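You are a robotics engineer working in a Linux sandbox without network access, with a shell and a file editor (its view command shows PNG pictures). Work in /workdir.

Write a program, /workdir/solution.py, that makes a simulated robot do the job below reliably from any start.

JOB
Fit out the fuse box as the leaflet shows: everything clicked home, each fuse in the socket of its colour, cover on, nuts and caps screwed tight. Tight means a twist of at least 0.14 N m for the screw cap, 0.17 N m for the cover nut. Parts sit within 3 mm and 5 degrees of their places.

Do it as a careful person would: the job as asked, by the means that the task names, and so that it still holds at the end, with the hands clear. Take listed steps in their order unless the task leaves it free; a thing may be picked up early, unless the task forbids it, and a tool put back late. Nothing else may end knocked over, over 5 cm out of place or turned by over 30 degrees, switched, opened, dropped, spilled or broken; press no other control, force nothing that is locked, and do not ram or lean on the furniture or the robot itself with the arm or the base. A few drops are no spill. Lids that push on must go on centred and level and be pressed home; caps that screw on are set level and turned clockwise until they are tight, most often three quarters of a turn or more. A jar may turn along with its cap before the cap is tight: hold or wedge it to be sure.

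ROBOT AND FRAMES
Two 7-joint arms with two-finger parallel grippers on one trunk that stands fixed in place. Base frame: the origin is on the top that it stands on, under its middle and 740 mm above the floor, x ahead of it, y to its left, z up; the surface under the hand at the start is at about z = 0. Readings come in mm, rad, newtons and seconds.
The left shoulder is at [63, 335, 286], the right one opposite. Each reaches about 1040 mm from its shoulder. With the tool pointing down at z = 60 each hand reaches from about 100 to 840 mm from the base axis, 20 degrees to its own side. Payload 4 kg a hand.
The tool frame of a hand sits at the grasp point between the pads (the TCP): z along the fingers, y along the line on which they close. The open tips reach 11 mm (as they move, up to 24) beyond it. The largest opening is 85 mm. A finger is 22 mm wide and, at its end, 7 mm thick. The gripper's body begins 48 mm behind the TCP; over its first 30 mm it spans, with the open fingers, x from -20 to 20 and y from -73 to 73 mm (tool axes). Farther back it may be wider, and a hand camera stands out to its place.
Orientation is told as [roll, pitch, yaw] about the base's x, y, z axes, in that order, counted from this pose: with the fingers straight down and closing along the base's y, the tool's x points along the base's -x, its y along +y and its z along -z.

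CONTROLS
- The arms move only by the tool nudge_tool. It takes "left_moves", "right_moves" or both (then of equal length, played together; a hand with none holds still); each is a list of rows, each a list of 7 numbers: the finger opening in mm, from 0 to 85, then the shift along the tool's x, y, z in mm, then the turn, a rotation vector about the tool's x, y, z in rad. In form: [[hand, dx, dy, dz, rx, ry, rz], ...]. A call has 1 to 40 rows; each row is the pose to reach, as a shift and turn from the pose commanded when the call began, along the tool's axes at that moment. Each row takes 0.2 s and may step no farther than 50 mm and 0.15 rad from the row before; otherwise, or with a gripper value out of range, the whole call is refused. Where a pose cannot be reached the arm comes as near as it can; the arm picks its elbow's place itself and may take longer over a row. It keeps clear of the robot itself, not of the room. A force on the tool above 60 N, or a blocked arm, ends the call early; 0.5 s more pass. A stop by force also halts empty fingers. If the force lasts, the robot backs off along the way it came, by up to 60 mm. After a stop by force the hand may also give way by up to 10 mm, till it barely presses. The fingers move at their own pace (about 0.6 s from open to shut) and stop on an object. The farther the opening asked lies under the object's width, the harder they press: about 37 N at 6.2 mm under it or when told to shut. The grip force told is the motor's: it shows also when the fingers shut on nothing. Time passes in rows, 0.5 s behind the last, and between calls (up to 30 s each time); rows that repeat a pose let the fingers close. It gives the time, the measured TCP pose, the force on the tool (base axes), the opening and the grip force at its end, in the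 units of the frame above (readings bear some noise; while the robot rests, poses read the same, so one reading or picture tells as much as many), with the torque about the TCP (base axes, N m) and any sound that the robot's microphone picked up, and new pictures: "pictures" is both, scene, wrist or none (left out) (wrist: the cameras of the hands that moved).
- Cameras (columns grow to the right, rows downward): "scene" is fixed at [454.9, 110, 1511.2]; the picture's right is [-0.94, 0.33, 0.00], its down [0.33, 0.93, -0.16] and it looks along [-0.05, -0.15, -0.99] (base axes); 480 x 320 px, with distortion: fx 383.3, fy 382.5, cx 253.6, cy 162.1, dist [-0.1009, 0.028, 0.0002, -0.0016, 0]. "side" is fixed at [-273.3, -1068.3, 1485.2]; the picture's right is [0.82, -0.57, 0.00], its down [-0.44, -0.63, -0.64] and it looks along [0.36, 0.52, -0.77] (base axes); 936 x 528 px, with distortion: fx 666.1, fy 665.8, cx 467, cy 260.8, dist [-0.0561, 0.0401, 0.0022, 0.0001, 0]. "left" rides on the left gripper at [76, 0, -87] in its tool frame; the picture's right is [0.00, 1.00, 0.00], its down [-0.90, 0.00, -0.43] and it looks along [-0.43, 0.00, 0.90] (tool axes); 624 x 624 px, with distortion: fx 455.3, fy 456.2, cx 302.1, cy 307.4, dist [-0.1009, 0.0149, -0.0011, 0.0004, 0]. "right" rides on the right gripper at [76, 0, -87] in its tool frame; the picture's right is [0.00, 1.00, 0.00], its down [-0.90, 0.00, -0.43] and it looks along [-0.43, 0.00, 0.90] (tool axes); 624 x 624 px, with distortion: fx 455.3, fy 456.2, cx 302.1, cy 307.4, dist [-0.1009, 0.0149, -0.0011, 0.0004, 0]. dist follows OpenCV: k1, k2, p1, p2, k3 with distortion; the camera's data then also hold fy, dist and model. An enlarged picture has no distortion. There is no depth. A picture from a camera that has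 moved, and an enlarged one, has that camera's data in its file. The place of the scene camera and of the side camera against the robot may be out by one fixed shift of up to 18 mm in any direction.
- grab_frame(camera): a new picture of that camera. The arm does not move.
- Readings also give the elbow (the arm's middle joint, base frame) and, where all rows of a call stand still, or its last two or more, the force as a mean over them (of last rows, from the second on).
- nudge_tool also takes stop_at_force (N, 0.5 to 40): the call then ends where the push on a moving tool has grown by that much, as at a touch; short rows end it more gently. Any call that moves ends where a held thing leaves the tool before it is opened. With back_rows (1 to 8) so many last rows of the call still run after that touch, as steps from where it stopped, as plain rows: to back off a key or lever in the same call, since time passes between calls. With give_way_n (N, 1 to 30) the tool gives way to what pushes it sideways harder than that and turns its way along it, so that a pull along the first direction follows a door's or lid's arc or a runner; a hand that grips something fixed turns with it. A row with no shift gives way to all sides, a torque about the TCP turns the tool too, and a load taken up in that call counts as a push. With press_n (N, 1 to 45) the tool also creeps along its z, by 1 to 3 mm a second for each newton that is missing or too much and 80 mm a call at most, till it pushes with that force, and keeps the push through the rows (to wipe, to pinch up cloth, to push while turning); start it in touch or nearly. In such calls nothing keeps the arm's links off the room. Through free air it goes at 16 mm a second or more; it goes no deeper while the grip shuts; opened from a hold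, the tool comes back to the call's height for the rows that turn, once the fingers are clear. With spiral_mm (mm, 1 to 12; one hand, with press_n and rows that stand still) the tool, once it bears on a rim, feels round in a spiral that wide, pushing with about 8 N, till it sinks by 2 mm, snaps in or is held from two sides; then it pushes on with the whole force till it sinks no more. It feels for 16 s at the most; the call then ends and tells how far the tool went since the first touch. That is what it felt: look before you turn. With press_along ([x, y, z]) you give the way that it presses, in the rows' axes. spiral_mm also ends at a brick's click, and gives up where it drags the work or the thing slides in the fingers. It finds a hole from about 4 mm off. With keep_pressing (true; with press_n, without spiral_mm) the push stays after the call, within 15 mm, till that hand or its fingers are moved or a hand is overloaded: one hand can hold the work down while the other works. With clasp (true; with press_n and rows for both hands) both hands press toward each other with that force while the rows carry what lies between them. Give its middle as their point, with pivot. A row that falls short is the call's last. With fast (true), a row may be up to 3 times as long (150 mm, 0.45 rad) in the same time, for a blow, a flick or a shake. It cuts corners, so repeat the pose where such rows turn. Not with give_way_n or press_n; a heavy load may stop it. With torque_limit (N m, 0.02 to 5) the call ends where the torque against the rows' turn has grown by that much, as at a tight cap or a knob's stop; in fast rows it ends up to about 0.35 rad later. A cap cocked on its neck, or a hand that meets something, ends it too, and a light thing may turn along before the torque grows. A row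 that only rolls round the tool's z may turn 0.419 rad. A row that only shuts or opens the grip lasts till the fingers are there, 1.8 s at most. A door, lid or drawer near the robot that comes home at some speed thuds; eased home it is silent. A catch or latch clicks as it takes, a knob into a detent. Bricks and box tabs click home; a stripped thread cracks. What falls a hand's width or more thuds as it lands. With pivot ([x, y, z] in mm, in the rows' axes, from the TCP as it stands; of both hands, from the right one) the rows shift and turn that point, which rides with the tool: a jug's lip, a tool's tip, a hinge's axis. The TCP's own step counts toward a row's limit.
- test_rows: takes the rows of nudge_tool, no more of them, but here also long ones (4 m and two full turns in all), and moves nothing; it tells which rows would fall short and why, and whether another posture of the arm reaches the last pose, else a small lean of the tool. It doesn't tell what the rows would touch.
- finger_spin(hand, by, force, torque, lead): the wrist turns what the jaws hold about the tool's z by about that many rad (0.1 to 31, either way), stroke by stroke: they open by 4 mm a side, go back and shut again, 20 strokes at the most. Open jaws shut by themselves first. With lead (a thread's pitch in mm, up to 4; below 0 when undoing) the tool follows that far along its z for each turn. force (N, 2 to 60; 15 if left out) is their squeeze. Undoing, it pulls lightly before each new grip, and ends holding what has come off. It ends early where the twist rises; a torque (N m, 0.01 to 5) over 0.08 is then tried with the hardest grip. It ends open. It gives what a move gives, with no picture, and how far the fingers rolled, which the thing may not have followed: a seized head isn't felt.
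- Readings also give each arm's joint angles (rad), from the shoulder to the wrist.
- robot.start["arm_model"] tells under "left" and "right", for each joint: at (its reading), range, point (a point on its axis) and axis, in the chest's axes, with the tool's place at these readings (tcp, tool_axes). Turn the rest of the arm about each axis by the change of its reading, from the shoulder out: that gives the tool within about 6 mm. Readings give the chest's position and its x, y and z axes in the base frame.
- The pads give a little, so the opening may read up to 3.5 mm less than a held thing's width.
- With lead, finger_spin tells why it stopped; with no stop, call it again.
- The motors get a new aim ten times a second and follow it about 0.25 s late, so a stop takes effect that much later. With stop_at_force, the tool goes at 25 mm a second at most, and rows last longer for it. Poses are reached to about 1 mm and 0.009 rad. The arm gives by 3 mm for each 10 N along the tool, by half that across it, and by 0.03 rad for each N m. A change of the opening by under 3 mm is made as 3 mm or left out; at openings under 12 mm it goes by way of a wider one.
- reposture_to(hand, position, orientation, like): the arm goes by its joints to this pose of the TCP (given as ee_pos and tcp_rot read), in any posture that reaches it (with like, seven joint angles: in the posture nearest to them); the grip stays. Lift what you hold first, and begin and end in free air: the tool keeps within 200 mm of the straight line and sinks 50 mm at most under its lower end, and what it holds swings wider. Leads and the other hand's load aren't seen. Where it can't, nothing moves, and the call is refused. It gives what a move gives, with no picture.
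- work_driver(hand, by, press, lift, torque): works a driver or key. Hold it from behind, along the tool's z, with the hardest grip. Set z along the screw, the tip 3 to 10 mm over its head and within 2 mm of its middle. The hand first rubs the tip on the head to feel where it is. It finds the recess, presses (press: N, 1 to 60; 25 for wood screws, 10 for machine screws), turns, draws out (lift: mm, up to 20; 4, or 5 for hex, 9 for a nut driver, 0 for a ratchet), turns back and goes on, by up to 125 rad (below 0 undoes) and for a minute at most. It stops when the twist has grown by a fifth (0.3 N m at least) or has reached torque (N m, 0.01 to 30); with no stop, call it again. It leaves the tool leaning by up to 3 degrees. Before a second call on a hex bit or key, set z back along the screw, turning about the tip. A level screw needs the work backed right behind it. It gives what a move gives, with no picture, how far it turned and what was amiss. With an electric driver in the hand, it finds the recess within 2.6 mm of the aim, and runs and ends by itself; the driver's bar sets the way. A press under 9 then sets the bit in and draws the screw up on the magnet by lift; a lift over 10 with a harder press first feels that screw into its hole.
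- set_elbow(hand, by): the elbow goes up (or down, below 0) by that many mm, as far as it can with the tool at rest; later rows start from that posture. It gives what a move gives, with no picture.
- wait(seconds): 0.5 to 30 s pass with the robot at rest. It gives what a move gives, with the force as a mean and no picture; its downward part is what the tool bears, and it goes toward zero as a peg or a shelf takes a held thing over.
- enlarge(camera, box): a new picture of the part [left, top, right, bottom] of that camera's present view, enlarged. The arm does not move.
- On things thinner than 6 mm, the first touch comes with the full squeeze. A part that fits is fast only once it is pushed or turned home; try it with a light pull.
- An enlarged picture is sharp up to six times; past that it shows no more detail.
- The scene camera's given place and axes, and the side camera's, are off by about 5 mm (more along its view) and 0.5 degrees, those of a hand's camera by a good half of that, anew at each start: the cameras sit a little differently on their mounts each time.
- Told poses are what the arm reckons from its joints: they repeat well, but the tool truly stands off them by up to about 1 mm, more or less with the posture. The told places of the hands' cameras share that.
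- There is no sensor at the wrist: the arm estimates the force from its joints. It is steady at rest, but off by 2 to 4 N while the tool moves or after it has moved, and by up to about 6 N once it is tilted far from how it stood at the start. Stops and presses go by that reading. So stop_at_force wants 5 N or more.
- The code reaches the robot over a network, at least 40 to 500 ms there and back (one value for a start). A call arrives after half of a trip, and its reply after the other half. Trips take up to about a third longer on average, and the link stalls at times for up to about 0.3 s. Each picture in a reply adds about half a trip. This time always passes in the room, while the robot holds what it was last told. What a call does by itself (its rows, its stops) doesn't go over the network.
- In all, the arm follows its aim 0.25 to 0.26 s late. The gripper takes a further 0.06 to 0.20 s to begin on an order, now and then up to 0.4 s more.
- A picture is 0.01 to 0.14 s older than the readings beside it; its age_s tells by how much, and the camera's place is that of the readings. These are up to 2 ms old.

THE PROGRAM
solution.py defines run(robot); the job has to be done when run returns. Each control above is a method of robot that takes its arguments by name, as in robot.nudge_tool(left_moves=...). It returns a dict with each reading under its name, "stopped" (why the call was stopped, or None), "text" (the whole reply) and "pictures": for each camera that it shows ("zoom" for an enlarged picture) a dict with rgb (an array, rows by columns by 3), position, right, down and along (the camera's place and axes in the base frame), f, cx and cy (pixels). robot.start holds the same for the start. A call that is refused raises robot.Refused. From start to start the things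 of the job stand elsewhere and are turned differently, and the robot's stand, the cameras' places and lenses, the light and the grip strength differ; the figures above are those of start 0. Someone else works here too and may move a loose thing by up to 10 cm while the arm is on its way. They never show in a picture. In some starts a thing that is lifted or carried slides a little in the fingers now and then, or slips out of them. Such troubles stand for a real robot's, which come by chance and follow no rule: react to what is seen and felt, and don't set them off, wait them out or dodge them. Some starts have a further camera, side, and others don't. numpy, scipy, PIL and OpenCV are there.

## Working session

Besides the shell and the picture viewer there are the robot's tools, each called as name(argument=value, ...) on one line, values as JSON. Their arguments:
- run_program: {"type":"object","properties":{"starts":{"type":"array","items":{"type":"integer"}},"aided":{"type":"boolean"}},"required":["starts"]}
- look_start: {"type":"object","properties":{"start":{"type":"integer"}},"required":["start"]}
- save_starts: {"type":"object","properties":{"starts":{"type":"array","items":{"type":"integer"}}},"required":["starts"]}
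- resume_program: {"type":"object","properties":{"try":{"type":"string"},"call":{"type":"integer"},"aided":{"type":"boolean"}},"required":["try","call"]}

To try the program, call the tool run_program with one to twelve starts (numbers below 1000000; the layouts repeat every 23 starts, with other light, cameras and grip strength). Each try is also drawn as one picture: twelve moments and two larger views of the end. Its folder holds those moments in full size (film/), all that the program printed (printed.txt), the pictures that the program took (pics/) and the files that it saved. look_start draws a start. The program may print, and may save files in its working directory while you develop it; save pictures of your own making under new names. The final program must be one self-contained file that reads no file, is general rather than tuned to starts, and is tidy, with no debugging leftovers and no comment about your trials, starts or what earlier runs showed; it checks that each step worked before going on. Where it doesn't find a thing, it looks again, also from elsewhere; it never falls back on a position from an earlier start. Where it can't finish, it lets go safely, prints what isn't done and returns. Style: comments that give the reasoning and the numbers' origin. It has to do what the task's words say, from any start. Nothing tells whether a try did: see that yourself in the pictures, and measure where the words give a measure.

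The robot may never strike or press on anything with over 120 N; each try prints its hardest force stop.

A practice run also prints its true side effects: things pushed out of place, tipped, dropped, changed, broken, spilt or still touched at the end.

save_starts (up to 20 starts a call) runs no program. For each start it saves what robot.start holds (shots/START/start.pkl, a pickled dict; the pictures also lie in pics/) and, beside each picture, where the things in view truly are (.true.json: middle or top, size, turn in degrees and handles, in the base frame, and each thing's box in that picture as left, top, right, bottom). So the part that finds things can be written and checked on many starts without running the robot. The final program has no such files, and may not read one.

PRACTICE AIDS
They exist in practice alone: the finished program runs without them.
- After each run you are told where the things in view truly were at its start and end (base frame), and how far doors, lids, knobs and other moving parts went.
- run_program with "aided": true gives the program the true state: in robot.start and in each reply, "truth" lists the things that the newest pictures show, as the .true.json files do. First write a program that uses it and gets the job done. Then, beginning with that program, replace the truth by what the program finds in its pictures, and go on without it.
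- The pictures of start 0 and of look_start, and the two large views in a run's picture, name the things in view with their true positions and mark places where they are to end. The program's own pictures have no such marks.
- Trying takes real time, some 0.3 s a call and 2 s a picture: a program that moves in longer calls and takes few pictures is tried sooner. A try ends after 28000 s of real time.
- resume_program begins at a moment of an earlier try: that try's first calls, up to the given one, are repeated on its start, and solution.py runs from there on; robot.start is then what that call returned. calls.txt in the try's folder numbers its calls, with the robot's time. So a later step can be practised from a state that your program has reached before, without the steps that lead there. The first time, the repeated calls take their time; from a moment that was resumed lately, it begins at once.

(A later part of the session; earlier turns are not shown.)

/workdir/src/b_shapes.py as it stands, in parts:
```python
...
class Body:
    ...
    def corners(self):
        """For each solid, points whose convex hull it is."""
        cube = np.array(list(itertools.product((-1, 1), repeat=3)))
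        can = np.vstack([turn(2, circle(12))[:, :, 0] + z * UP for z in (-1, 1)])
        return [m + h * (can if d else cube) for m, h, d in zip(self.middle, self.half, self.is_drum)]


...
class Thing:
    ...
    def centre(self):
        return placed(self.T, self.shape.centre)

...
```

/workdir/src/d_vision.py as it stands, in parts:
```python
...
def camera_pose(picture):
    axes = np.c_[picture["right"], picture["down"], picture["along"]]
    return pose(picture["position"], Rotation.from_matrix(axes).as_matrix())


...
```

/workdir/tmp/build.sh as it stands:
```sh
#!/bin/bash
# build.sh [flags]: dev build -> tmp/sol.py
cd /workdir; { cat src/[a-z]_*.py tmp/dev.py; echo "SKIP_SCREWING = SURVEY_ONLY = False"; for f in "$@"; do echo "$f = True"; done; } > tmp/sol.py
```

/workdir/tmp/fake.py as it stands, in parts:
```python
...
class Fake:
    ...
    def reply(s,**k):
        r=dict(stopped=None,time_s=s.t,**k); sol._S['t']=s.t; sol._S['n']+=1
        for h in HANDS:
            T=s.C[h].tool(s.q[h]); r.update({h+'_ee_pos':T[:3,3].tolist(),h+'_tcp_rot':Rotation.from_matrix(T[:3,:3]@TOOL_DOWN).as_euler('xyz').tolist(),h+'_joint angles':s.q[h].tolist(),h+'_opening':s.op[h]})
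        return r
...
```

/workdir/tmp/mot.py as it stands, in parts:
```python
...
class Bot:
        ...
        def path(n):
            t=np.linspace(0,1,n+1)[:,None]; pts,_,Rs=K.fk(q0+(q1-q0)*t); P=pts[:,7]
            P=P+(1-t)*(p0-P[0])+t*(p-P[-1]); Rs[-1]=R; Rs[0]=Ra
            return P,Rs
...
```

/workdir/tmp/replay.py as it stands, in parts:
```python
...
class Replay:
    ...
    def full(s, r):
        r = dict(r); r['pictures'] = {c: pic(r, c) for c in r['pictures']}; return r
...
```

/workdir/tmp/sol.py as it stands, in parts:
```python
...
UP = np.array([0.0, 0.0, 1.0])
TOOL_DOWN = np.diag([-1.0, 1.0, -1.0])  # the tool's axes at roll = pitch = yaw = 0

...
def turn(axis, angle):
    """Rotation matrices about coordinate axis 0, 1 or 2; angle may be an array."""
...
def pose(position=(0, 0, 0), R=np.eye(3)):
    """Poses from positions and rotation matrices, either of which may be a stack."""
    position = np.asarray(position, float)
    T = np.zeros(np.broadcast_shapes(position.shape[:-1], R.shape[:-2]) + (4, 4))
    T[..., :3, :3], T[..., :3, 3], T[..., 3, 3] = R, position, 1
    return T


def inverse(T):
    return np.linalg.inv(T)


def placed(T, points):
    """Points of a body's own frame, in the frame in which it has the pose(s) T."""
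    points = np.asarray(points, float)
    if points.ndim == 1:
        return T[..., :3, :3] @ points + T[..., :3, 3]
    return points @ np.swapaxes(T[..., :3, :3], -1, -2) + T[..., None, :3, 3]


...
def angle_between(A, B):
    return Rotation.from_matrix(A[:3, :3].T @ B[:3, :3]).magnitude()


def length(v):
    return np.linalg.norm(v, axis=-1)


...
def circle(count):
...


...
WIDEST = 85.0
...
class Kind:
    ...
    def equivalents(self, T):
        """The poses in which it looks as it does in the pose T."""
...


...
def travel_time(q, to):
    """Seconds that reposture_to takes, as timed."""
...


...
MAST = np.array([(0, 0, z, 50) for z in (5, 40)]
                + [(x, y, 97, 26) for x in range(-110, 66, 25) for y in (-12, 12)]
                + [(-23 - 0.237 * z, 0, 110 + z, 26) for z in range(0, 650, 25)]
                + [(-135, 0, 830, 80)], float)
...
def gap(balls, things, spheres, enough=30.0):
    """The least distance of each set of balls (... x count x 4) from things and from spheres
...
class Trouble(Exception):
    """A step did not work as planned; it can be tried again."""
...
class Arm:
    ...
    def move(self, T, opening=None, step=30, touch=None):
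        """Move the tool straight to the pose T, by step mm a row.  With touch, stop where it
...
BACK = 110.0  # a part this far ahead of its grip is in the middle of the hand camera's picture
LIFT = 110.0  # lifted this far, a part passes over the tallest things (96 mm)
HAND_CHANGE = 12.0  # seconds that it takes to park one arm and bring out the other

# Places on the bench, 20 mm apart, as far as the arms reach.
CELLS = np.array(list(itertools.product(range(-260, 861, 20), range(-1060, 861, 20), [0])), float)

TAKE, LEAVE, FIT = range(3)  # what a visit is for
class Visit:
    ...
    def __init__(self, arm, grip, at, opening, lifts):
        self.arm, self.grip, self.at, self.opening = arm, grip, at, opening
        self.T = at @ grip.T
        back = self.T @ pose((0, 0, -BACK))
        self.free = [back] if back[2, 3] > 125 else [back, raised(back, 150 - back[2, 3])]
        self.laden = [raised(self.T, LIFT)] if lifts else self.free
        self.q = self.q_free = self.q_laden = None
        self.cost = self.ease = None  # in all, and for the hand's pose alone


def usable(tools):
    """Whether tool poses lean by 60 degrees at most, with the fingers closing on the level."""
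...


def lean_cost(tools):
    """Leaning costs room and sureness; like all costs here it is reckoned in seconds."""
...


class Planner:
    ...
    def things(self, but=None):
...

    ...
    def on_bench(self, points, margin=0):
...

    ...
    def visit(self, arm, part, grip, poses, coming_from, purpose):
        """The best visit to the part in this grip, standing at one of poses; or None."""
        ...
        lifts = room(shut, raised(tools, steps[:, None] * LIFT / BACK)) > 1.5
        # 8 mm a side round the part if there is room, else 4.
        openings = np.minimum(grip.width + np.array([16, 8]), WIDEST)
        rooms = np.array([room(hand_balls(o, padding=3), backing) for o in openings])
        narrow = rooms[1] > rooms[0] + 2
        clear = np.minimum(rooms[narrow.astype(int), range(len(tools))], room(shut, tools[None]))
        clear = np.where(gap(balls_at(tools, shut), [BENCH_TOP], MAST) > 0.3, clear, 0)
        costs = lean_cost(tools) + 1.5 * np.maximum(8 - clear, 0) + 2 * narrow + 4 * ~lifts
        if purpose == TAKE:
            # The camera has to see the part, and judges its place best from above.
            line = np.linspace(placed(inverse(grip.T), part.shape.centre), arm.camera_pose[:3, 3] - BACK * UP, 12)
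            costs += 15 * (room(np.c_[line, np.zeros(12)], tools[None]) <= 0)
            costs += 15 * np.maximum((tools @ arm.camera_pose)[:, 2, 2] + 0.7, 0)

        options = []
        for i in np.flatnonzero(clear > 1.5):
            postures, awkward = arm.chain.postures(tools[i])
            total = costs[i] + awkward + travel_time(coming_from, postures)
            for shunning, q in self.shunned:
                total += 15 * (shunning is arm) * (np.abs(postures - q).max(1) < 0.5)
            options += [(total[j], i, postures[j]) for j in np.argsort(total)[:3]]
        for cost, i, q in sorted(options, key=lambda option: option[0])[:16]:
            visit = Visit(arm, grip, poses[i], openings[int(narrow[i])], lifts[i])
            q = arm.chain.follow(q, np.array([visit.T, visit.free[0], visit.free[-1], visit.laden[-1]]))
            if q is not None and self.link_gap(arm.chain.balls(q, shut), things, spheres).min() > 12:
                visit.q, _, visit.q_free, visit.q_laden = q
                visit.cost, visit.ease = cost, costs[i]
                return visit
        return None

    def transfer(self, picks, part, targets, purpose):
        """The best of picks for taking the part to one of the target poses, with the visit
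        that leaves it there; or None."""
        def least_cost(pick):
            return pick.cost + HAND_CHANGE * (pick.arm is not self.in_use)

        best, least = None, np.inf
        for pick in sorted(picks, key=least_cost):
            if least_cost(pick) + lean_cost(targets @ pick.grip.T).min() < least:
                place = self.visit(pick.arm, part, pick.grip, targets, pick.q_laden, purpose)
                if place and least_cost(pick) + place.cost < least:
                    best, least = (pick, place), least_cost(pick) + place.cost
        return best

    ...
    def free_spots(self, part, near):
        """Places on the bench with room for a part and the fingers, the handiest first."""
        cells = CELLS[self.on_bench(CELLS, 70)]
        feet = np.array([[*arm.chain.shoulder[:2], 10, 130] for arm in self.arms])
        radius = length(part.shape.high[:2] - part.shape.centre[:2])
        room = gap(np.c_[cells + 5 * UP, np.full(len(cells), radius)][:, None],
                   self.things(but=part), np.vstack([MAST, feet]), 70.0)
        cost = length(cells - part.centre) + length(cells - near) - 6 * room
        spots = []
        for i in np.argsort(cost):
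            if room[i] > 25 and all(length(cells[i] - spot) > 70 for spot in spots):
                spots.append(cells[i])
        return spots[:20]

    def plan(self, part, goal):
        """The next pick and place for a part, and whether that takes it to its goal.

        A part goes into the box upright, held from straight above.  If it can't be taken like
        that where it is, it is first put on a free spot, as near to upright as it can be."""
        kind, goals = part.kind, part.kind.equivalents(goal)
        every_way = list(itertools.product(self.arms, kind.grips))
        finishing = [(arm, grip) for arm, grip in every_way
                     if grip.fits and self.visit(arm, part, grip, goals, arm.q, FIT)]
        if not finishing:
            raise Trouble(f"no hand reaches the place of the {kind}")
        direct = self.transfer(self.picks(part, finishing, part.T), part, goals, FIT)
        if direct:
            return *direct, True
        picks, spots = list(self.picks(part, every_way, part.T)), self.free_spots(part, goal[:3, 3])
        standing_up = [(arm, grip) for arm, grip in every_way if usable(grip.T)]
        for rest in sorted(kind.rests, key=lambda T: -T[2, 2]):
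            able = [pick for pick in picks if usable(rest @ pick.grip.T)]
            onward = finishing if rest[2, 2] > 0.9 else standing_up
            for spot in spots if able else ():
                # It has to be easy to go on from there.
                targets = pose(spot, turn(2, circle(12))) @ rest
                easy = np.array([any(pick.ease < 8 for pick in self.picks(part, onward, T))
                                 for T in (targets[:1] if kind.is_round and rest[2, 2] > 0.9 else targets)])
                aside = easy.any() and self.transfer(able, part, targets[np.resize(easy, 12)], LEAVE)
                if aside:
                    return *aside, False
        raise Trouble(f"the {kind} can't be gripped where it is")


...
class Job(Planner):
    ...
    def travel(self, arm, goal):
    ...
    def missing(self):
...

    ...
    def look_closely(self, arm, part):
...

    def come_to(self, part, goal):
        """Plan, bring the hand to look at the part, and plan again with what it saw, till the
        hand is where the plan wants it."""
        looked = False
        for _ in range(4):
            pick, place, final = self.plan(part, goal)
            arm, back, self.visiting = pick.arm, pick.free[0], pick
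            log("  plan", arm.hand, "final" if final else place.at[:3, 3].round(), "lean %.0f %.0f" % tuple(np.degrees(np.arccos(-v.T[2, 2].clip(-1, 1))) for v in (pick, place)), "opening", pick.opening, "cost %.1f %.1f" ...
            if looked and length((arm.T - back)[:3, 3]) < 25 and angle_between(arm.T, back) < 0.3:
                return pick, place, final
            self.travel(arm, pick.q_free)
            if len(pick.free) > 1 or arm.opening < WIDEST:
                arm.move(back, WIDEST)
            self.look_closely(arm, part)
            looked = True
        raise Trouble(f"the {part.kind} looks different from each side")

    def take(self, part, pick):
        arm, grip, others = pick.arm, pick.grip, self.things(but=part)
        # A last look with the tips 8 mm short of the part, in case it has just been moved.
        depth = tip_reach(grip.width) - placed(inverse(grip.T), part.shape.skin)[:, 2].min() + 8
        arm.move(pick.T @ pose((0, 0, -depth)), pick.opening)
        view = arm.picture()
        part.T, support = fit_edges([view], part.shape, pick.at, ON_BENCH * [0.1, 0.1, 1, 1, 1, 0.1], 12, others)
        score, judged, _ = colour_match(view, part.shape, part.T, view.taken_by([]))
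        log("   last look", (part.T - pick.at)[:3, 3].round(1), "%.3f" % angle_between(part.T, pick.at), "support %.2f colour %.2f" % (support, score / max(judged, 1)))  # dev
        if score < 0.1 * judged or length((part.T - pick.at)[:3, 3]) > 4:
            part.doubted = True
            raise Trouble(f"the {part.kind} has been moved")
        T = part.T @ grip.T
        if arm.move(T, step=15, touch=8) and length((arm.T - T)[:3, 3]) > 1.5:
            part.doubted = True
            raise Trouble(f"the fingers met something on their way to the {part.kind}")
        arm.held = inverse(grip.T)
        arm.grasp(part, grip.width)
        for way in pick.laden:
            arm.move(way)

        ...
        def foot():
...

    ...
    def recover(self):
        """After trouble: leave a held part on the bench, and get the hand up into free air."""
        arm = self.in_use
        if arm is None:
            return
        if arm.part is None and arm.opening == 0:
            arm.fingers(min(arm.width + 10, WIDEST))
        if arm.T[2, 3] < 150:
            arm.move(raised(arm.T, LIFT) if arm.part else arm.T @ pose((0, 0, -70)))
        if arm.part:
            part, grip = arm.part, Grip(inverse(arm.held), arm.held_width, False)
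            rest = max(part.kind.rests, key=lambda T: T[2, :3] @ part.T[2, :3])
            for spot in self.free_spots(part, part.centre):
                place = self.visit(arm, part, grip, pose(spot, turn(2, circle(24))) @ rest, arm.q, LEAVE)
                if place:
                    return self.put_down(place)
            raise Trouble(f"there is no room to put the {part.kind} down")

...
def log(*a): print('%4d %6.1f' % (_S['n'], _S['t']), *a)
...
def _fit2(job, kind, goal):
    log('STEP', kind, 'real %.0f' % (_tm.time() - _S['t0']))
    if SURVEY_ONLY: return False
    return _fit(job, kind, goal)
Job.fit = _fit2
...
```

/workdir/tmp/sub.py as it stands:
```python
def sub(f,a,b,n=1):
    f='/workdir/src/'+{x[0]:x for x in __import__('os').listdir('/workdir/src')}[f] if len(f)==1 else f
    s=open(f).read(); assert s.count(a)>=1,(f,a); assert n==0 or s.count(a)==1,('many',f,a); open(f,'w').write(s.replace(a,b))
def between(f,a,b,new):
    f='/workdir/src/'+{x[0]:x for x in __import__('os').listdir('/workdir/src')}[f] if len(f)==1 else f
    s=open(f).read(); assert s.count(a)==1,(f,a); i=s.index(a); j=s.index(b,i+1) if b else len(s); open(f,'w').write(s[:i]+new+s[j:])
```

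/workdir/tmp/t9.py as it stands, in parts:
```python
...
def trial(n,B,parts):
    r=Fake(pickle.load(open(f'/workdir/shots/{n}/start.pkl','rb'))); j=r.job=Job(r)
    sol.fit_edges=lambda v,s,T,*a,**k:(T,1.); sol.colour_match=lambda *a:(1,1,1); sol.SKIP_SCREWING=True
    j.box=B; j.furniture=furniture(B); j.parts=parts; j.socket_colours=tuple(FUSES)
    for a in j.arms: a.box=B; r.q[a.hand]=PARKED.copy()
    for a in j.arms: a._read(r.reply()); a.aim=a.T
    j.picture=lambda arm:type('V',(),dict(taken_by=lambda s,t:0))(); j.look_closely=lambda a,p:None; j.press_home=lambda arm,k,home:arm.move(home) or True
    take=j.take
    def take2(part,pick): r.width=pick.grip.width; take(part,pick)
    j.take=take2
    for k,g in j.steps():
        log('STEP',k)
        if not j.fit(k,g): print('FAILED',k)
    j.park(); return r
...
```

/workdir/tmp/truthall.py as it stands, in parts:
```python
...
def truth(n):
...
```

```bash
cd /workdir/tmp; python - <<'E'
from sub import *
between('h','        if purpose == TAKE:','        options = []','''        if purpose == TAKE:
            # The camera has to see the whole part, and judges its place badly from the side.
            corners = part.shape.centre + 0.3 * CUBE * (part.shape.high - part.shape.low)
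            lines = np.linspace(placed(inverse(grip.T), corners), arm.camera_pose[:3, 3] - BACK * UP, 12)
            costs += 15 * (room(np.c_[lines.reshape(-1, 3), np.full(96, 4)], tools[None]) <= 0)
            steep = -(tools @ arm.camera_pose)[:, 2, 2]
            costs += 15 * np.maximum(0.7 - steep, 0)
            clear = clear * (steep > 0.5)

''')
sub('b','''        cube = np.array(list(itertools.product((-1, 1), repeat=3)))
''','')
sub('b','can if d else cube','can if d else CUBE')
sub('a','''TOOL_DOWN =''','''CUBE = np.array(list(itertools.product((-1, 1), repeat=3)))
TOOL_DOWN =''')
between('h','    def transfer(','ZZZ' and '','''    def transfer(self, picks, part, targets, purpose, least=np.inf):
        """The best of picks for taking the part to one of the target poses, the visit that
        leaves it there, and their cost; or None if there is none that costs under least."""
        def cost(pick):
            return pick.cost + HAND_CHANGE * (pick.arm is not self.in_use)

        best = None
        for pick in sorted(picks, key=cost):
            if cost(pick) + lean_cost(targets @ pick.grip.T).min() + 2 < least:
                place = self.visit(pick.arm, part, pick.grip, targets, pick.q_laden, purpose)
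                if place and cost(pick) + place.cost < least:
                    least = cost(pick) + place.cost
                    best = pick, place, least
        return best

    def picks(self, part, ways, T):
        """The visits that can take the part from the pose T, in ways (pairs of arm and grip)."""
        poses = part.kind.equivalents(T)
        return filter(None, (self.visit(arm, part, grip, poses, arm.q, TAKE) for arm, grip in ways))

    def free_spots(self, part, near):
        """Places on the bench with room for a part and the fingers, each with its cost for
        being cramped or out of the way; the handiest first."""
        cells = CELLS[self.on_bench(CELLS, 90)]
        feet = np.array([[*arm.chain.shoulder[:2], 10, 100] for arm in self.arms])
        radius = length(part.shape.high[:2] - part.shape.centre[:2])
        room = gap(np.c_[cells + 5 * UP, np.full(len(cells), radius)][:, None],
                   self.things(but=part), np.vstack([MAST, feet]), 90.0)
        # An arm moves most freely at about 450 mm from its foot.
        ease = np.min([np.abs(length(cells[:, :2] - foot[:2]) - 450) for foot in feet], 0)
        costs = (length(cells - part.centre) + length(cells - near) + 3 * ease) / 150 + (90 - room) / 8
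        spots = []
        for i in np.argsort(costs):
            if room[i] > 25 and len(spots) < 25 and all(length(cells[i] - spot) > 80 for spot, _ in spots):
                spots.append((cells[i], costs[i]))
        return spots

    def plan(self, part, goal):
        """The next pick and place for a part, and whether that takes it to its goal.

        A part goes into the box upright, held from straight above.  If it can't be taken like
        that where it is, it is first put on a free spot, as near to upright as it can be."""
        kind, goals = part.kind, part.kind.equivalents(goal)
        every_way = list(itertools.product(self.arms, kind.grips))
        finishing = [(arm, grip) for arm, grip in every_way
                     if grip.fits and self.visit(arm, part, grip, goals, arm.q, FIT)]
        if not finishing:
            raise Trouble(f"no hand reaches the place of the {kind}")
        direct = self.transfer(self.picks(part, finishing, part.T), part, goals, FIT)
        if direct:
            return *direct[:2], True
        picks, spots = list(self.picks(part, every_way, part.T)), self.free_spots(part, goal[:3, 3])
        standing_up = [(arm, grip) for arm, grip in every_way if usable(grip.T)]
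        best, least = None, np.inf
        for rest in sorted(kind.rests, key=lambda T: -T[2, 2]):
            able, upright = [pick for pick in picks if usable(rest @ pick.grip.T)], rest[2, 2] > 0.9
            for spot, cost in spots if able else ():
                cost += ONE_MORE_PICK * (not upright)
                targets = pose(spot, turn(2, circle(12))) @ rest
                if not self.transfer(able, part, targets, LEAVE, least - cost):
                    continue
                # It has to be easy to go on from there.
                onward = np.array([next((pick.ease for pick in self.picks(part, finishing if upright else standing_up, T)
                                         if pick.ease < EASY), np.inf)
                                   for T in (targets[:1] if kind.is_round and upright else targets)])
                easy = np.resize(onward < EASY, 12)
                aside = easy.any() and self.transfer(able, part, targets[easy], LEAVE, least - cost)
                if aside:
                    best, least = aside[:2], cost + aside[2]
        if best is None:
            raise Trouble(f"the {kind} can't be gripped where it is")
        return *best, False
''')
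sub('h','''        # It has to be easy''','''        # It has to be easy''') if 0 else 0
between('h','                onward = np.array([next(','                aside = easy.any()','''                easy = np.resize([any(pick.ease < EASY for pick in self.picks(part, onward, T))
                                  for T in (targets[:1] if kind.is_round and upright else targets)], 12)
''')
sub('h','''            for spot, cost in spots if able else ():''','''            onward = finishing if upright else standing_up
            for spot, cost in spots if able else ():''')
sub('h','''HAND_CHANGE = 12.0  # seconds that it takes to park one arm and bring out the other
''','''HAND_CHANGE = 12.0  # seconds that it takes to park one arm and bring out the other
ONE_MORE_PICK = 35.0  # seconds, with the cost of leaning the hand for it
EASY = 12.0  # the most that a visit costs for its leaning, with room and a clear view
''')
sub('h',"            if room[i] > 25","            if room[i] > 25") if 0 else 0
sub('h','''                total += 15 * (shunning is arm)''','''                total += 15 * (shunning is arm)''')
sub('h','''                visit.cost, visit.ease = cost, costs[i]
''','''                visit.cost, visit.ease = cost, cost - travel_time(coming_from, visit.q)
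''')
sub('h',"# in all, and for the hand's pose alone","# with and without the way there")
sub('i','for spot in self.free_spots(part, part.centre):','for spot, _ in self.free_spots(part, part.centre):')
between('i','    def come_to(','    def take(','''    def come_to(self, part, goal):
        """Plan, and bring the hand to look at the part; again if what it sees upsets the plan."""
        for _ in range(4):
            pick, place, final = self.plan(part, goal)
            arm, self.visiting = pick.arm, pick
            log("  plan", arm.hand, "final" if final else place.at[:3, 3].round(), "lean %.0f %.0f" % tuple(np.degrees(np.arccos(-v.T[2, 2].clip(-1, 1))) for v in (pick, place)), "opening", pick.opening, "cost %.1f %.1f" % (pick.cost, place.cost))  # dev
            self.travel(arm, pick.q_free)
            if len(pick.free) > 1 or arm.opening < WIDEST:
                arm.move(pick.free[0], WIDEST)
            self.look_closely(arm, part)
            poses = np.array([T for T in part.kind.equivalents(part.T) if angle_between(T, pick.at) < 0.2])
            pick = len(poses) and self.visit(arm, part, pick.grip, poses, arm.q, TAKE)
            if pick and length((pick.free[0] - arm.T)[:3, 3]) < 25:
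                return pick, place, final
        raise Trouble(f"the {part.kind} looks different from each side")

''')
E
sed -i "s/h+'_opening':s.op\[h\]})/h+'_opening':s.op[h],h+'_force':[0,0,0]})/" fake.py
sed -i "s/j.picture=lambda arm:type('V',(),dict(taken_by=lambda s,t:0))();/V=type('V',(),dict(taken_by=lambda s,t:0))(); j.picture=lambda arm:V; Arm.picture=lambda *a:V;/" t9.py
cd ..; bash tmp/build.sh SKIP_SCREWING; cd tmp; time python t9.py
```

```text
   2    0.0 STEP grommet
   2    0.0   plan right final lean 0 0 opening 41.0 cost 4.8 13.0
  14   16.3 STEP grommet
  14   16.3   plan right [120. 160.   0.] lean 15 15 opening 41.0 cost 4.6 2.6
  25   30.5   plan right final lean 0 0 opening 41.0 cost 2.1 4.6
  37   46.6 STEP grommet
  37   46.6   plan right final lean 0 0 opening 41.0 cost 2.9 14.9
  49   62.9 STEP earth bar
  49   62.9   plan left [ 320. -580.    0.] lean 30 60 opening 80.0 cost 10.8 16.1
  65   94.4   plan right final lean 0 0 opening 30.0 cost 5.3 9.4
  80  121.8 STEP neutral bar
  80  121.8   plan right [ 331. -573.    7.] lean 0 0 opening 80.0 cost 3.5 2.9
  91  137.6   plan right [ 380. -640.    0.] lean 30 60 opening 80.0 cost 9.1 15.1
 104  159.6   plan right final lean 0 0 opening 30.0 cost 6.1 9.5
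 118  183.5 STEP main switch
 118  183.5   plan right [ 380. -640.    0.] lean 45 45 opening 61.0 cost 13.1 12.2
 131  208.1   plan right final lean 0 0 opening 61.0 cost 7.5 6.1
 146  233.7 STEP earth-leakage breaker
 146  233.7   plan left [613. 399.  18.] lean 0 0 opening 61.0 cost 6.0 4.9
 162  261.4   plan left [580. 380.   0.] lean 45 45 opening 61.0 cost 13.8 9.1
 175  283.5   plan left final lean 0 0 opening 61.0 cost 5.1 3.7
 188  302.5 STEP timer
 188  302.5   plan right [ 420. -600.    0.] lean 30 60 opening 61.0 cost 9.4 16.0
 203  331.1   plan right final lean 0 0 opening 61.0 cost 4.0 5.4
 215  349.9 STEP bell transformer
 215  349.9   plan left [  71. -137.   18.] lean 0 0 opening 61.0 cost 5.1 4.2
 229  374.9   plan left [ 460. -520.    0.] lean 30 60 opening 61.0 cost 5.8 16.9
 242  394.5   plan right final lean 0 0 opening 61.0 cost 4.7 6.2
 257  421.1 STEP green fuse
 257  421.1   plan left final lean 0 0 opening 37.0 cost 4.4 4.2
 272  443.7 STEP red fuse
 272  443.7   plan left final lean 0 0 opening 37.0 cost 4.5 6.7
 284  463.9 STEP blue fuse
 284  463.9   plan right final lean 0 0 opening 37.0 cost 3.9 4.4
 299  486.2 STEP yellow fuse
 299  486.2   plan right final lean 0 0 opening 37.0 cost 1.7 3.2
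 311  498.6 STEP cover
 311  498.6   plan left final lean 0 0 opening 30.0 cost 10.4 3.7
 326  522.5 STEP nut
 326  522.5   plan left final lean 0 0 opening 40.7 cost 9.8 2.5
 338  536.6 STEP nut
 338  536.6   plan left [260. 260.   0.] lean 45 45 opening 40.7 cost 17.9 11.6
nut: the left arm finds no clear way
 338  536.6   plan left [ 100. -120.    0.] lean 45 45 opening 40.7 cost 20.6 10.2
nut: the left arm finds no clear way
 356  571.8   plan right final lean 0 0 opening 40.7 cost 5.0 3.0
 371  594.4 STEP cap
 371  594.4   plan left final lean 0 0 opening 50.0 cost 4.2 3.7
 386  617.1 STEP cap
 386  617.1   plan left final lean 0 0 opening 50.0 cost 4.5 5.6
 398  636.8 STEP cap
 398  636.8   plan right final lean 0 0 opening 50.0 cost 4.9 2.6
 414  659.4 STEP cap
 414  659.4   plan right final lean 0 0 opening 50.0 cost 2.6 2.6
681.7819872397782 124 27.61258578300476
real	0m28.197s
user	0m28.657s
sys	0m0.320s
```

```bash
cd /workdir; python - <<'E'
import sys; sys.path.insert(0,'tmp')
from sub import *
sub('/workdir/tmp/dev.py','''    if SURVEY_ONLY: return False
''','''    if not any(p.installed for p in job.parts) and type(job.robot).__name__ == 'Recorder':
        _pk.dump((job.box, [(p.kind.name, p.T, p.quality) for p in job.parts], job.socket_colours), open('layout.pkl', 'wb'))
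        log('SURVEY', len(job.parts), 'missing', [k.name for k in job.missing()], 'colours', job.socket_colours, 'least q %.2f' % min(p.quality for p in job.parts))
    if SURVEY_ONLY: return False
''')
E
bash tmp/build.sh SURVEY_ONLY && cp tmp/sol.py solution.py
```

```text
(no output)
```

run_program(starts=[0,2,3,4,5,6,7,8,9,10,11])

```text
start 0: the program ran to its end; ended at 150 s after 45 calls; force stops 0; side effects: none; picture: runs/017_start0/film.png
truly, at the start (base frame, mm): bottle fuse middle [518.0, -553.0, 25.0], turned -115.0 degrees; bottle fuse middle [341.0, -336.0, 25.0], turned 7.0 degrees; bottle fuse middle [427.0, -522.0, 25.0], turned 135.0 degrees; bottle fuse middle [226.0, -461.0, 25.0], turned 143.0 degrees; fuse box cover middle [380.0, 267.0, 35.0], turned -90.0 degrees; screw cap middle [534.0, -198.0, 17.0], turned 4.0 degrees; screw cap middle [304.0, -253.0, 17.0], turned 141.0 degrees; screw cap middle [375.0, -271.0, 17.0], turned 158.0 degrees; screw cap middle [517.0, -368.0, 17.0], turned -155.0 degrees; main switch middle [325.0, -406.0, 38.0], turned -105.0 degrees; earth-leakage breaker middle [337.0, -534.0, 18.0], turned 85.0 degrees; staircase timer middle [677.0, -311.0, 18.0], turned -161.0 degrees; bell transformer middle [182.0, -281.0, 18.0], turned -60.0 degrees; neutral bar middle [194.0, -160.0, 7.0], turned -126.0 degrees; earth bar middle [205.0, -51.0, 7.0], turned -73.0 degrees; cable grommet middle [129.0, 8.0, 13.0], turned -136.0 degrees
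truly, at the end (base frame, mm): bottle fuse middle [518.0, -553.0, 25.0], turned -115.0 degrees; bottle fuse middle [341.0, -336.0, 25.0], turned 7.0 degrees; bottle fuse middle [427.0, -522.0, 25.0], turned 135.0 degrees; bottle fuse middle [226.0, -461.0, 25.0], turned 143.0 degrees; fuse box cover middle [380.0, 267.0, 35.0], turned -90.0 degrees; screw cap middle [534.0, -198.0, 17.0], turned 4.0 degrees; screw cap middle [304.0, -253.0, 17.0], turned 141.0 degrees; screw cap middle [375.0, -271.0, 17.0], turned 158.0 degrees; screw cap middle [517.0, -368.0, 17.0], turned -155.0 degrees; main switch middle [325.0, -406.0, 38.0], turned -105.0 degrees; earth-leakage breaker middle [337.0, -534.0, 18.0], turned 85.0 degrees; staircase timer middle [677.0, -311.0, 18.0], turned -161.0 degrees; bell transformer middle [182.0, -281.0, 18.0], turned -60.0 degrees; neutral bar middle [194.0, -160.0, 7.0], turned -126.0 degrees; earth bar middle [205.0, -51.0, 7.0], turned -73.0 degrees; cable grommet middle [129.0, 8.0, 13.0], turned -136.0 degrees
 -33.8   3.5] support 0.89
   9   23.0    box [ 0.  0. -0.] [371.  -35.9   3.5] support 0.89
  12   34.0    box [-0. -0. -0.] [371.3 -33.4   3.4] support 0.91
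  12   34.0    mount [ 0.31 -3.42  3.42] [-1.4  0.1 -0.1] box [373.8 -35.    0. ] -0.0011 misfit [-0.1  0.4  0.1 -0.4 -0.1  0.1  0.5 -0.2  0.  -0.5 -1.2  0.1 -0.8 -0.2  0.1 -0.5 -0.9 -0.2  0.1 -1.1  1.1 -0.2  0.  -0. ]
  17   50.5    box [-0. -0. -0.] [375.3 -37.5  -2.7] support 0.91
  20   59.0    box [-0. -0. -0.] [374.6 -38.7  -2.8] support 0.89
  23   68.2    box [-0.  0. -0.] [373.8 -36.4  -2.7] support 0.89
  23   68.2    mount [-0.65  0.31 -2.73] [-0.4 -1.2  0.1] box [374.2 -37.5   0. ] -0.003 misfit [-0.3 -0.1  0.   0.2 -0.  -0.2  0.   0.1  0.  -0.2 -0.5 -0.  -0.  -1.4 -0.2 -0.6 -1.5  0.2 -0.2  0.1 -0.9 -0.1 -0.2  0. ]
  23   68.2    found earth bar [196. -53.   7.] up 0.0 quality 0.69
  23   68.2    found cap [ 302. -252.   17.] up 1.0 quality 0.69
  23   68.2    found grommet [128.   8.  13.] up 1.0 quality 0.82
  23   68.2    found nut [196.  13.   6.] up 1.0 quality 0.69
  23   68.2    found neutral bar [ 192. -160.    7.] up -0.0 quality 0.86
  23   68.2    found cap [ 373. -272.   17.] up 1.0 quality 0.80
  26   97.2    found cover [379. 264.  35.] up 1.0 quality 0.96
  26   97.2    found nut [192. 254.   6.] up 1.0 quality 0.91
  26   97.2    found grommet [162. 339.  13.] up 1.0 quality 0.83
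  26   97.2    found grommet [216. 404.  13.] up 1.0 quality 0.87
  26   97.2    found yellow fuse [ 154. -267.   10.] up 0.0 quality 0.52
  28  107.2    found timer [ 676. -315.   18.] up -0.0 quality 0.94
  28  107.2    found earth-leakage breaker [ 335. -536.   18.] up 0.0 quality 0.87
  28  107.2    found main switch [ 323. -409.   38.] up 1.0 quality 0.82
  28  107.2    found bell transformer [ 182. -283.   18.] up 0.0 quality 0.76
  28  107.2    found cap [ 515. -371.   17.] up 1.0 quality 0.69
  28  107.2    found green fuse [ 516. -557.   25.] up 1.0 quality 0.83
  28  107.2    found blue fuse [ 425. -525.   25.] up 1.0 quality 0.80
  28  107.2    found red fuse [ 340. -338.   25.] up 1.0 quality 0.85
  44  145.6    found cap [ 532. -198.   17.] up 1.0 quality 0.70
  44  145.6 STEP grommet real 200
  44  145.6 SURVEY 20 missing [] colours (1, 0, 2, 3) least q 0.52
Not done: grommet, grommet, grommet, earth bar, neutral bar, main switch, earth-leakage breaker, timer, bell transformer, green fuse, red fuse, blue fuse, yellow fuse, cover, nut, nut, cap, cap, cap, cap
  45  149.4 END real 203

start 2: the program ran to its end; ended at 148 s after 57 calls; force stops 0; side effects: none; picture: runs/017_start2/film.png
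truly, at the start (base frame, mm): bottle fuse middle [504.0, -26.0, 25.0], turned -26.0 degrees; bottle fuse middle [148.0, -168.0, 25.0], turned -166.0 degrees; bottle fuse middle [489.0, -400.0, 25.0], turned -65.0 degrees; bottle fuse middle [676.0, -199.0, 25.0], turned 155.0 degrees; fuse box cover middle [397.0, 393.0, 35.0], turned -90.0 degrees; screw cap middle [266.0, -241.0, 17.0], turned -90.0 degrees; screw cap middle [419.0, -396.0, 17.0], turned 107.0 degrees; screw cap middle [347.0, -191.0, 17.0], turned 153.0 degrees; screw cap middle [373.0, -299.0, 17.0], turned 15.0 degrees; main switch middle [289.0, -464.0, 18.0], turned -82.0 degrees; earth-leakage breaker middle [59.0, -114.0, 18.0], turned -36.0 degrees; staircase timer middle [273.0, -337.0, 18.0], turned 7.0 degrees; bell transformer middle [262.0, -138.0, 18.0], turned 1.0 degrees; neutral bar middle [542.0, -236.0, 7.0], turned -166.0 degrees; earth bar middle [149.0, 25.0, 7.0], turned -42.0 degrees; cable grommet middle [131.0, 395.0, 13.0], turned -103.0 degrees
truly, at the end (base frame, mm): bottle fuse middle [504.0, -26.0, 25.0], turned -26.0 degrees; bottle fuse middle [148.0, -168.0, 25.0], turned -166.0 degrees; bottle fuse middle [489.0, -400.0, 25.0], turned -65.0 degrees; bottle fuse middle [676.0, -199.0, 25.0], turned 155.0 degrees; fuse box cover middle [397.0, 393.0, 35.0], turned -90.0 degrees; screw cap middle [266.0, -241.0, 17.0], turned -90.0 degrees; screw cap middle [419.0, -396.0, 17.0], turned 107.0 degrees; screw cap middle [347.0, -191.0, 17.0], turned 153.0 degrees; screw cap middle [373.0, -299.0, 17.0], turned 15.0 degrees; main switch middle [289.0, -464.0, 18.0], turned -82.0 degrees; earth-leakage breaker middle [59.0, -114.0, 18.0], turned -36.0 degrees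; staircase timer middle [273.0, -337.0, 18.0], turned 7.0 degrees; bell transformer middle [262.0, -138.0, 18.0], turned 1.0 degrees; neutral bar middle [542.0, -236.0, 7.0], turned -166.0 degrees; earth bar middle [149.0, 25.0, 7.0], turned -42.0 degrees; cable grommet middle [131.0, 395.0, 13.0], turned -103.0 degrees
x [-0.    0.01 -0.  ] [374.4  62.8  -2.5] support 0.84
   8   16.7    box [-0.01 -0.   -0.  ] [377.6  64.2  -2. ] support 0.85
  10   21.8    box [-0.   -0.01 -0.  ] [377.5  65.   -2.2] support 0.86
  10   21.8    mount [ 1.72 -0.63 -2.22] [-7.1 -1.2  0. ] box [375.4  64.9   0. ] -0.0009 misfit [ 0.1 -0.1 -0.6 -0.4  0.3  0.4  0.3 -0.2  0.1 -0.2  0.2  0.   0.4 -0.2  0.  -0.1 -0.1 -0.1  0.6 -0.2 -0.7 -1.2 -0.2  0. ]
  15   38.2    box [-0.01  0.   -0.  ] [373.1  61.9  -0.1] support 0.90
  18   46.5    box [-0.01 -0.   -0.  ] [376.   63.1  -0.3] support 0.89
  20   50.3    box [-0.01  0.   -0.  ] [374.9  62.   -0.4] support 0.90
  20   50.3    mount [-1.36 -0.11 -0.27] [ 5.1 -3.1 -0. ] box [373.6  64.9   0. ] -0.0024 misfit [-0.1 -0.1  0.2 -0.1 -0.1 -0.   0.2  0.2 -0.2  0.1 -0.3  0.  -0.3  0.1  0.1 -0.2 -0.2 -0.1 -0.5 -0.  -0.1  0.9 -0.5 -0. ]
  20   50.3    found green fuse [156.  37.  10.] up 0.0 quality 0.58
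  20   50.3    found nut [192. 161.   6.] up 1.0 quality 0.62
  20   50.3    found bell transformer [ 263. -137.   18.] up -0.0 quality 0.72
  22   68.9    found neutral bar [ 540. -236.    7.] up -0.0 quality 0.81
  22   68.9    found cap [ 345. -191.   17.] up 1.0 quality 0.68
  22   68.9    found grommet [130. 396.  13.] up 1.0 quality 0.89
  22   68.9    found grommet [155. 263.  13.] up 1.0 quality 0.75
  22   68.9    found grommet [240. 321.  13.] up 1.0 quality 0.77
  22   68.9    found red fuse [ 147. -168.   25.] up 1.0 quality 0.88
  24   77.5    found timer [ 271. -337.   18.] up 0.0 quality 0.89
  24   77.5    found main switch [ 287. -463.   18.] up 0.0 quality 0.86
  24   77.5    found cap [ 371. -298.   17.] up 1.0 quality 0.72
  24   77.5    found cap [ 265. -241.   17.] up 1.0 quality 0.72
  24   77.5    found yellow fuse [ 675. -200.   25.] up 1.0 quality 0.88
  24   77.5    found cap [ 417. -395.   17.] up 1.0 quality 0.61
  24   77.5    found blue fuse [ 487. -400.   25.] up 1.0 quality 0.90
  26   81.6    found earth-leakage breaker [  58. -113.   18.] up -0.0 quality 0.82
  29   94.3    found cover [397. 395.  35.] up 1.0 quality 0.98
  29   94.3    found nut [139. 457.   6.] up 1.0 quality 0.79
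  55  141.9 STEP grommet real 205
  55  141.9 SURVEY 19 missing ['earth bar'] colours (1, 0, 2, 3) least q 0.58
Not done: grommet, grommet, grommet, earth bar, neutral bar, main switch, earth-leakage breaker, timer, bell transformer, green fuse, red fuse, blue fuse, yellow fuse, cover, nut, nut, cap, cap, cap, cap
  57  147.8 END real 211

start 3: the program ran to its end; ended at 90 s after 30 calls; force stops 0; side effects: none; picture: runs/017_start3/film.png
truly, at the start (base frame, mm): bottle fuse middle [629.0, -226.0, 25.0], turned -33.0 degrees; bottle fuse middle [533.0, -223.0, 25.0], turned 78.0 degrees; bottle fuse middle [279.0, -244.0, 25.0], turned -42.0 degrees; bottle fuse middle [215.0, -10.0, 25.0], turned -14.0 degrees; fuse box cover middle [462.0, 406.0, 35.0], turned -178.0 degrees; screw cap middle [386.0, -127.0, 17.0], turned 94.0 degrees; screw cap middle [364.0, -201.0, 17.0], turned 12.0 degrees; screw cap middle [280.0, -441.0, 17.0], turned 32.0 degrees; screw cap middle [610.0, -430.0, 17.0], turned -76.0 degrees; main switch middle [181.0, -260.0, 18.0], turned -129.0 degrees; earth-leakage breaker middle [303.0, -135.0, 38.0], turned -73.0 degrees; staircase timer middle [365.0, -321.0, 18.0], turned -95.0 degrees; bell transformer middle [99.0, -137.0, 18.0], turned -19.0 degrees; neutral bar middle [426.0, -428.0, 7.0], turned -137.0 degrees; earth bar middle [528.0, -305.0, 7.0], turned 163.0 degrees; cable grommet middle [267.0, 245.0, 13.0], turned -110.0 degrees
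truly, at the end (base frame, mm): bottle fuse middle [629.0, -226.0, 25.0], turned -33.0 degrees; bottle fuse middle [533.0, -223.0, 25.0], turned 78.0 degrees; bottle fuse middle [279.0, -244.0, 25.0], turned -42.0 degrees; bottle fuse middle [215.0, -10.0, 25.0], turned -14.0 degrees; fuse box cover middle [462.0, 406.0, 35.0], turned -178.0 degrees; screw cap middle [386.0, -127.0, 17.0], turned 94.0 degrees; screw cap middle [364.0, -201.0, 17.0], turned 12.0 degrees; screw cap middle [280.0, -441.0, 17.0], turned 32.0 degrees; screw cap middle [610.0, -430.0, 17.0], turned -76.0 degrees; main switch middle [181.0, -260.0, 18.0], turned -129.0 degrees; earth-leakage breaker middle [303.0, -135.0, 38.0], turned -73.0 degrees; staircase timer middle [365.0, -321.0, 18.0], turned -95.0 degrees; bell transformer middle [99.0, -137.0, 18.0], turned -19.0 degrees; neutral bar middle [426.0, -428.0, 7.0], turned -137.0 degrees; earth bar middle [528.0, -305.0, 7.0], turned 163.0 degrees; cable grommet middle [267.0, 245.0, 13.0], turned -110.0 degrees
] [375.5  61.8  -0.4] support 0.89
   8   16.3    box [0. 0. 0.] [377.2  64.5  -0.6] support 0.90
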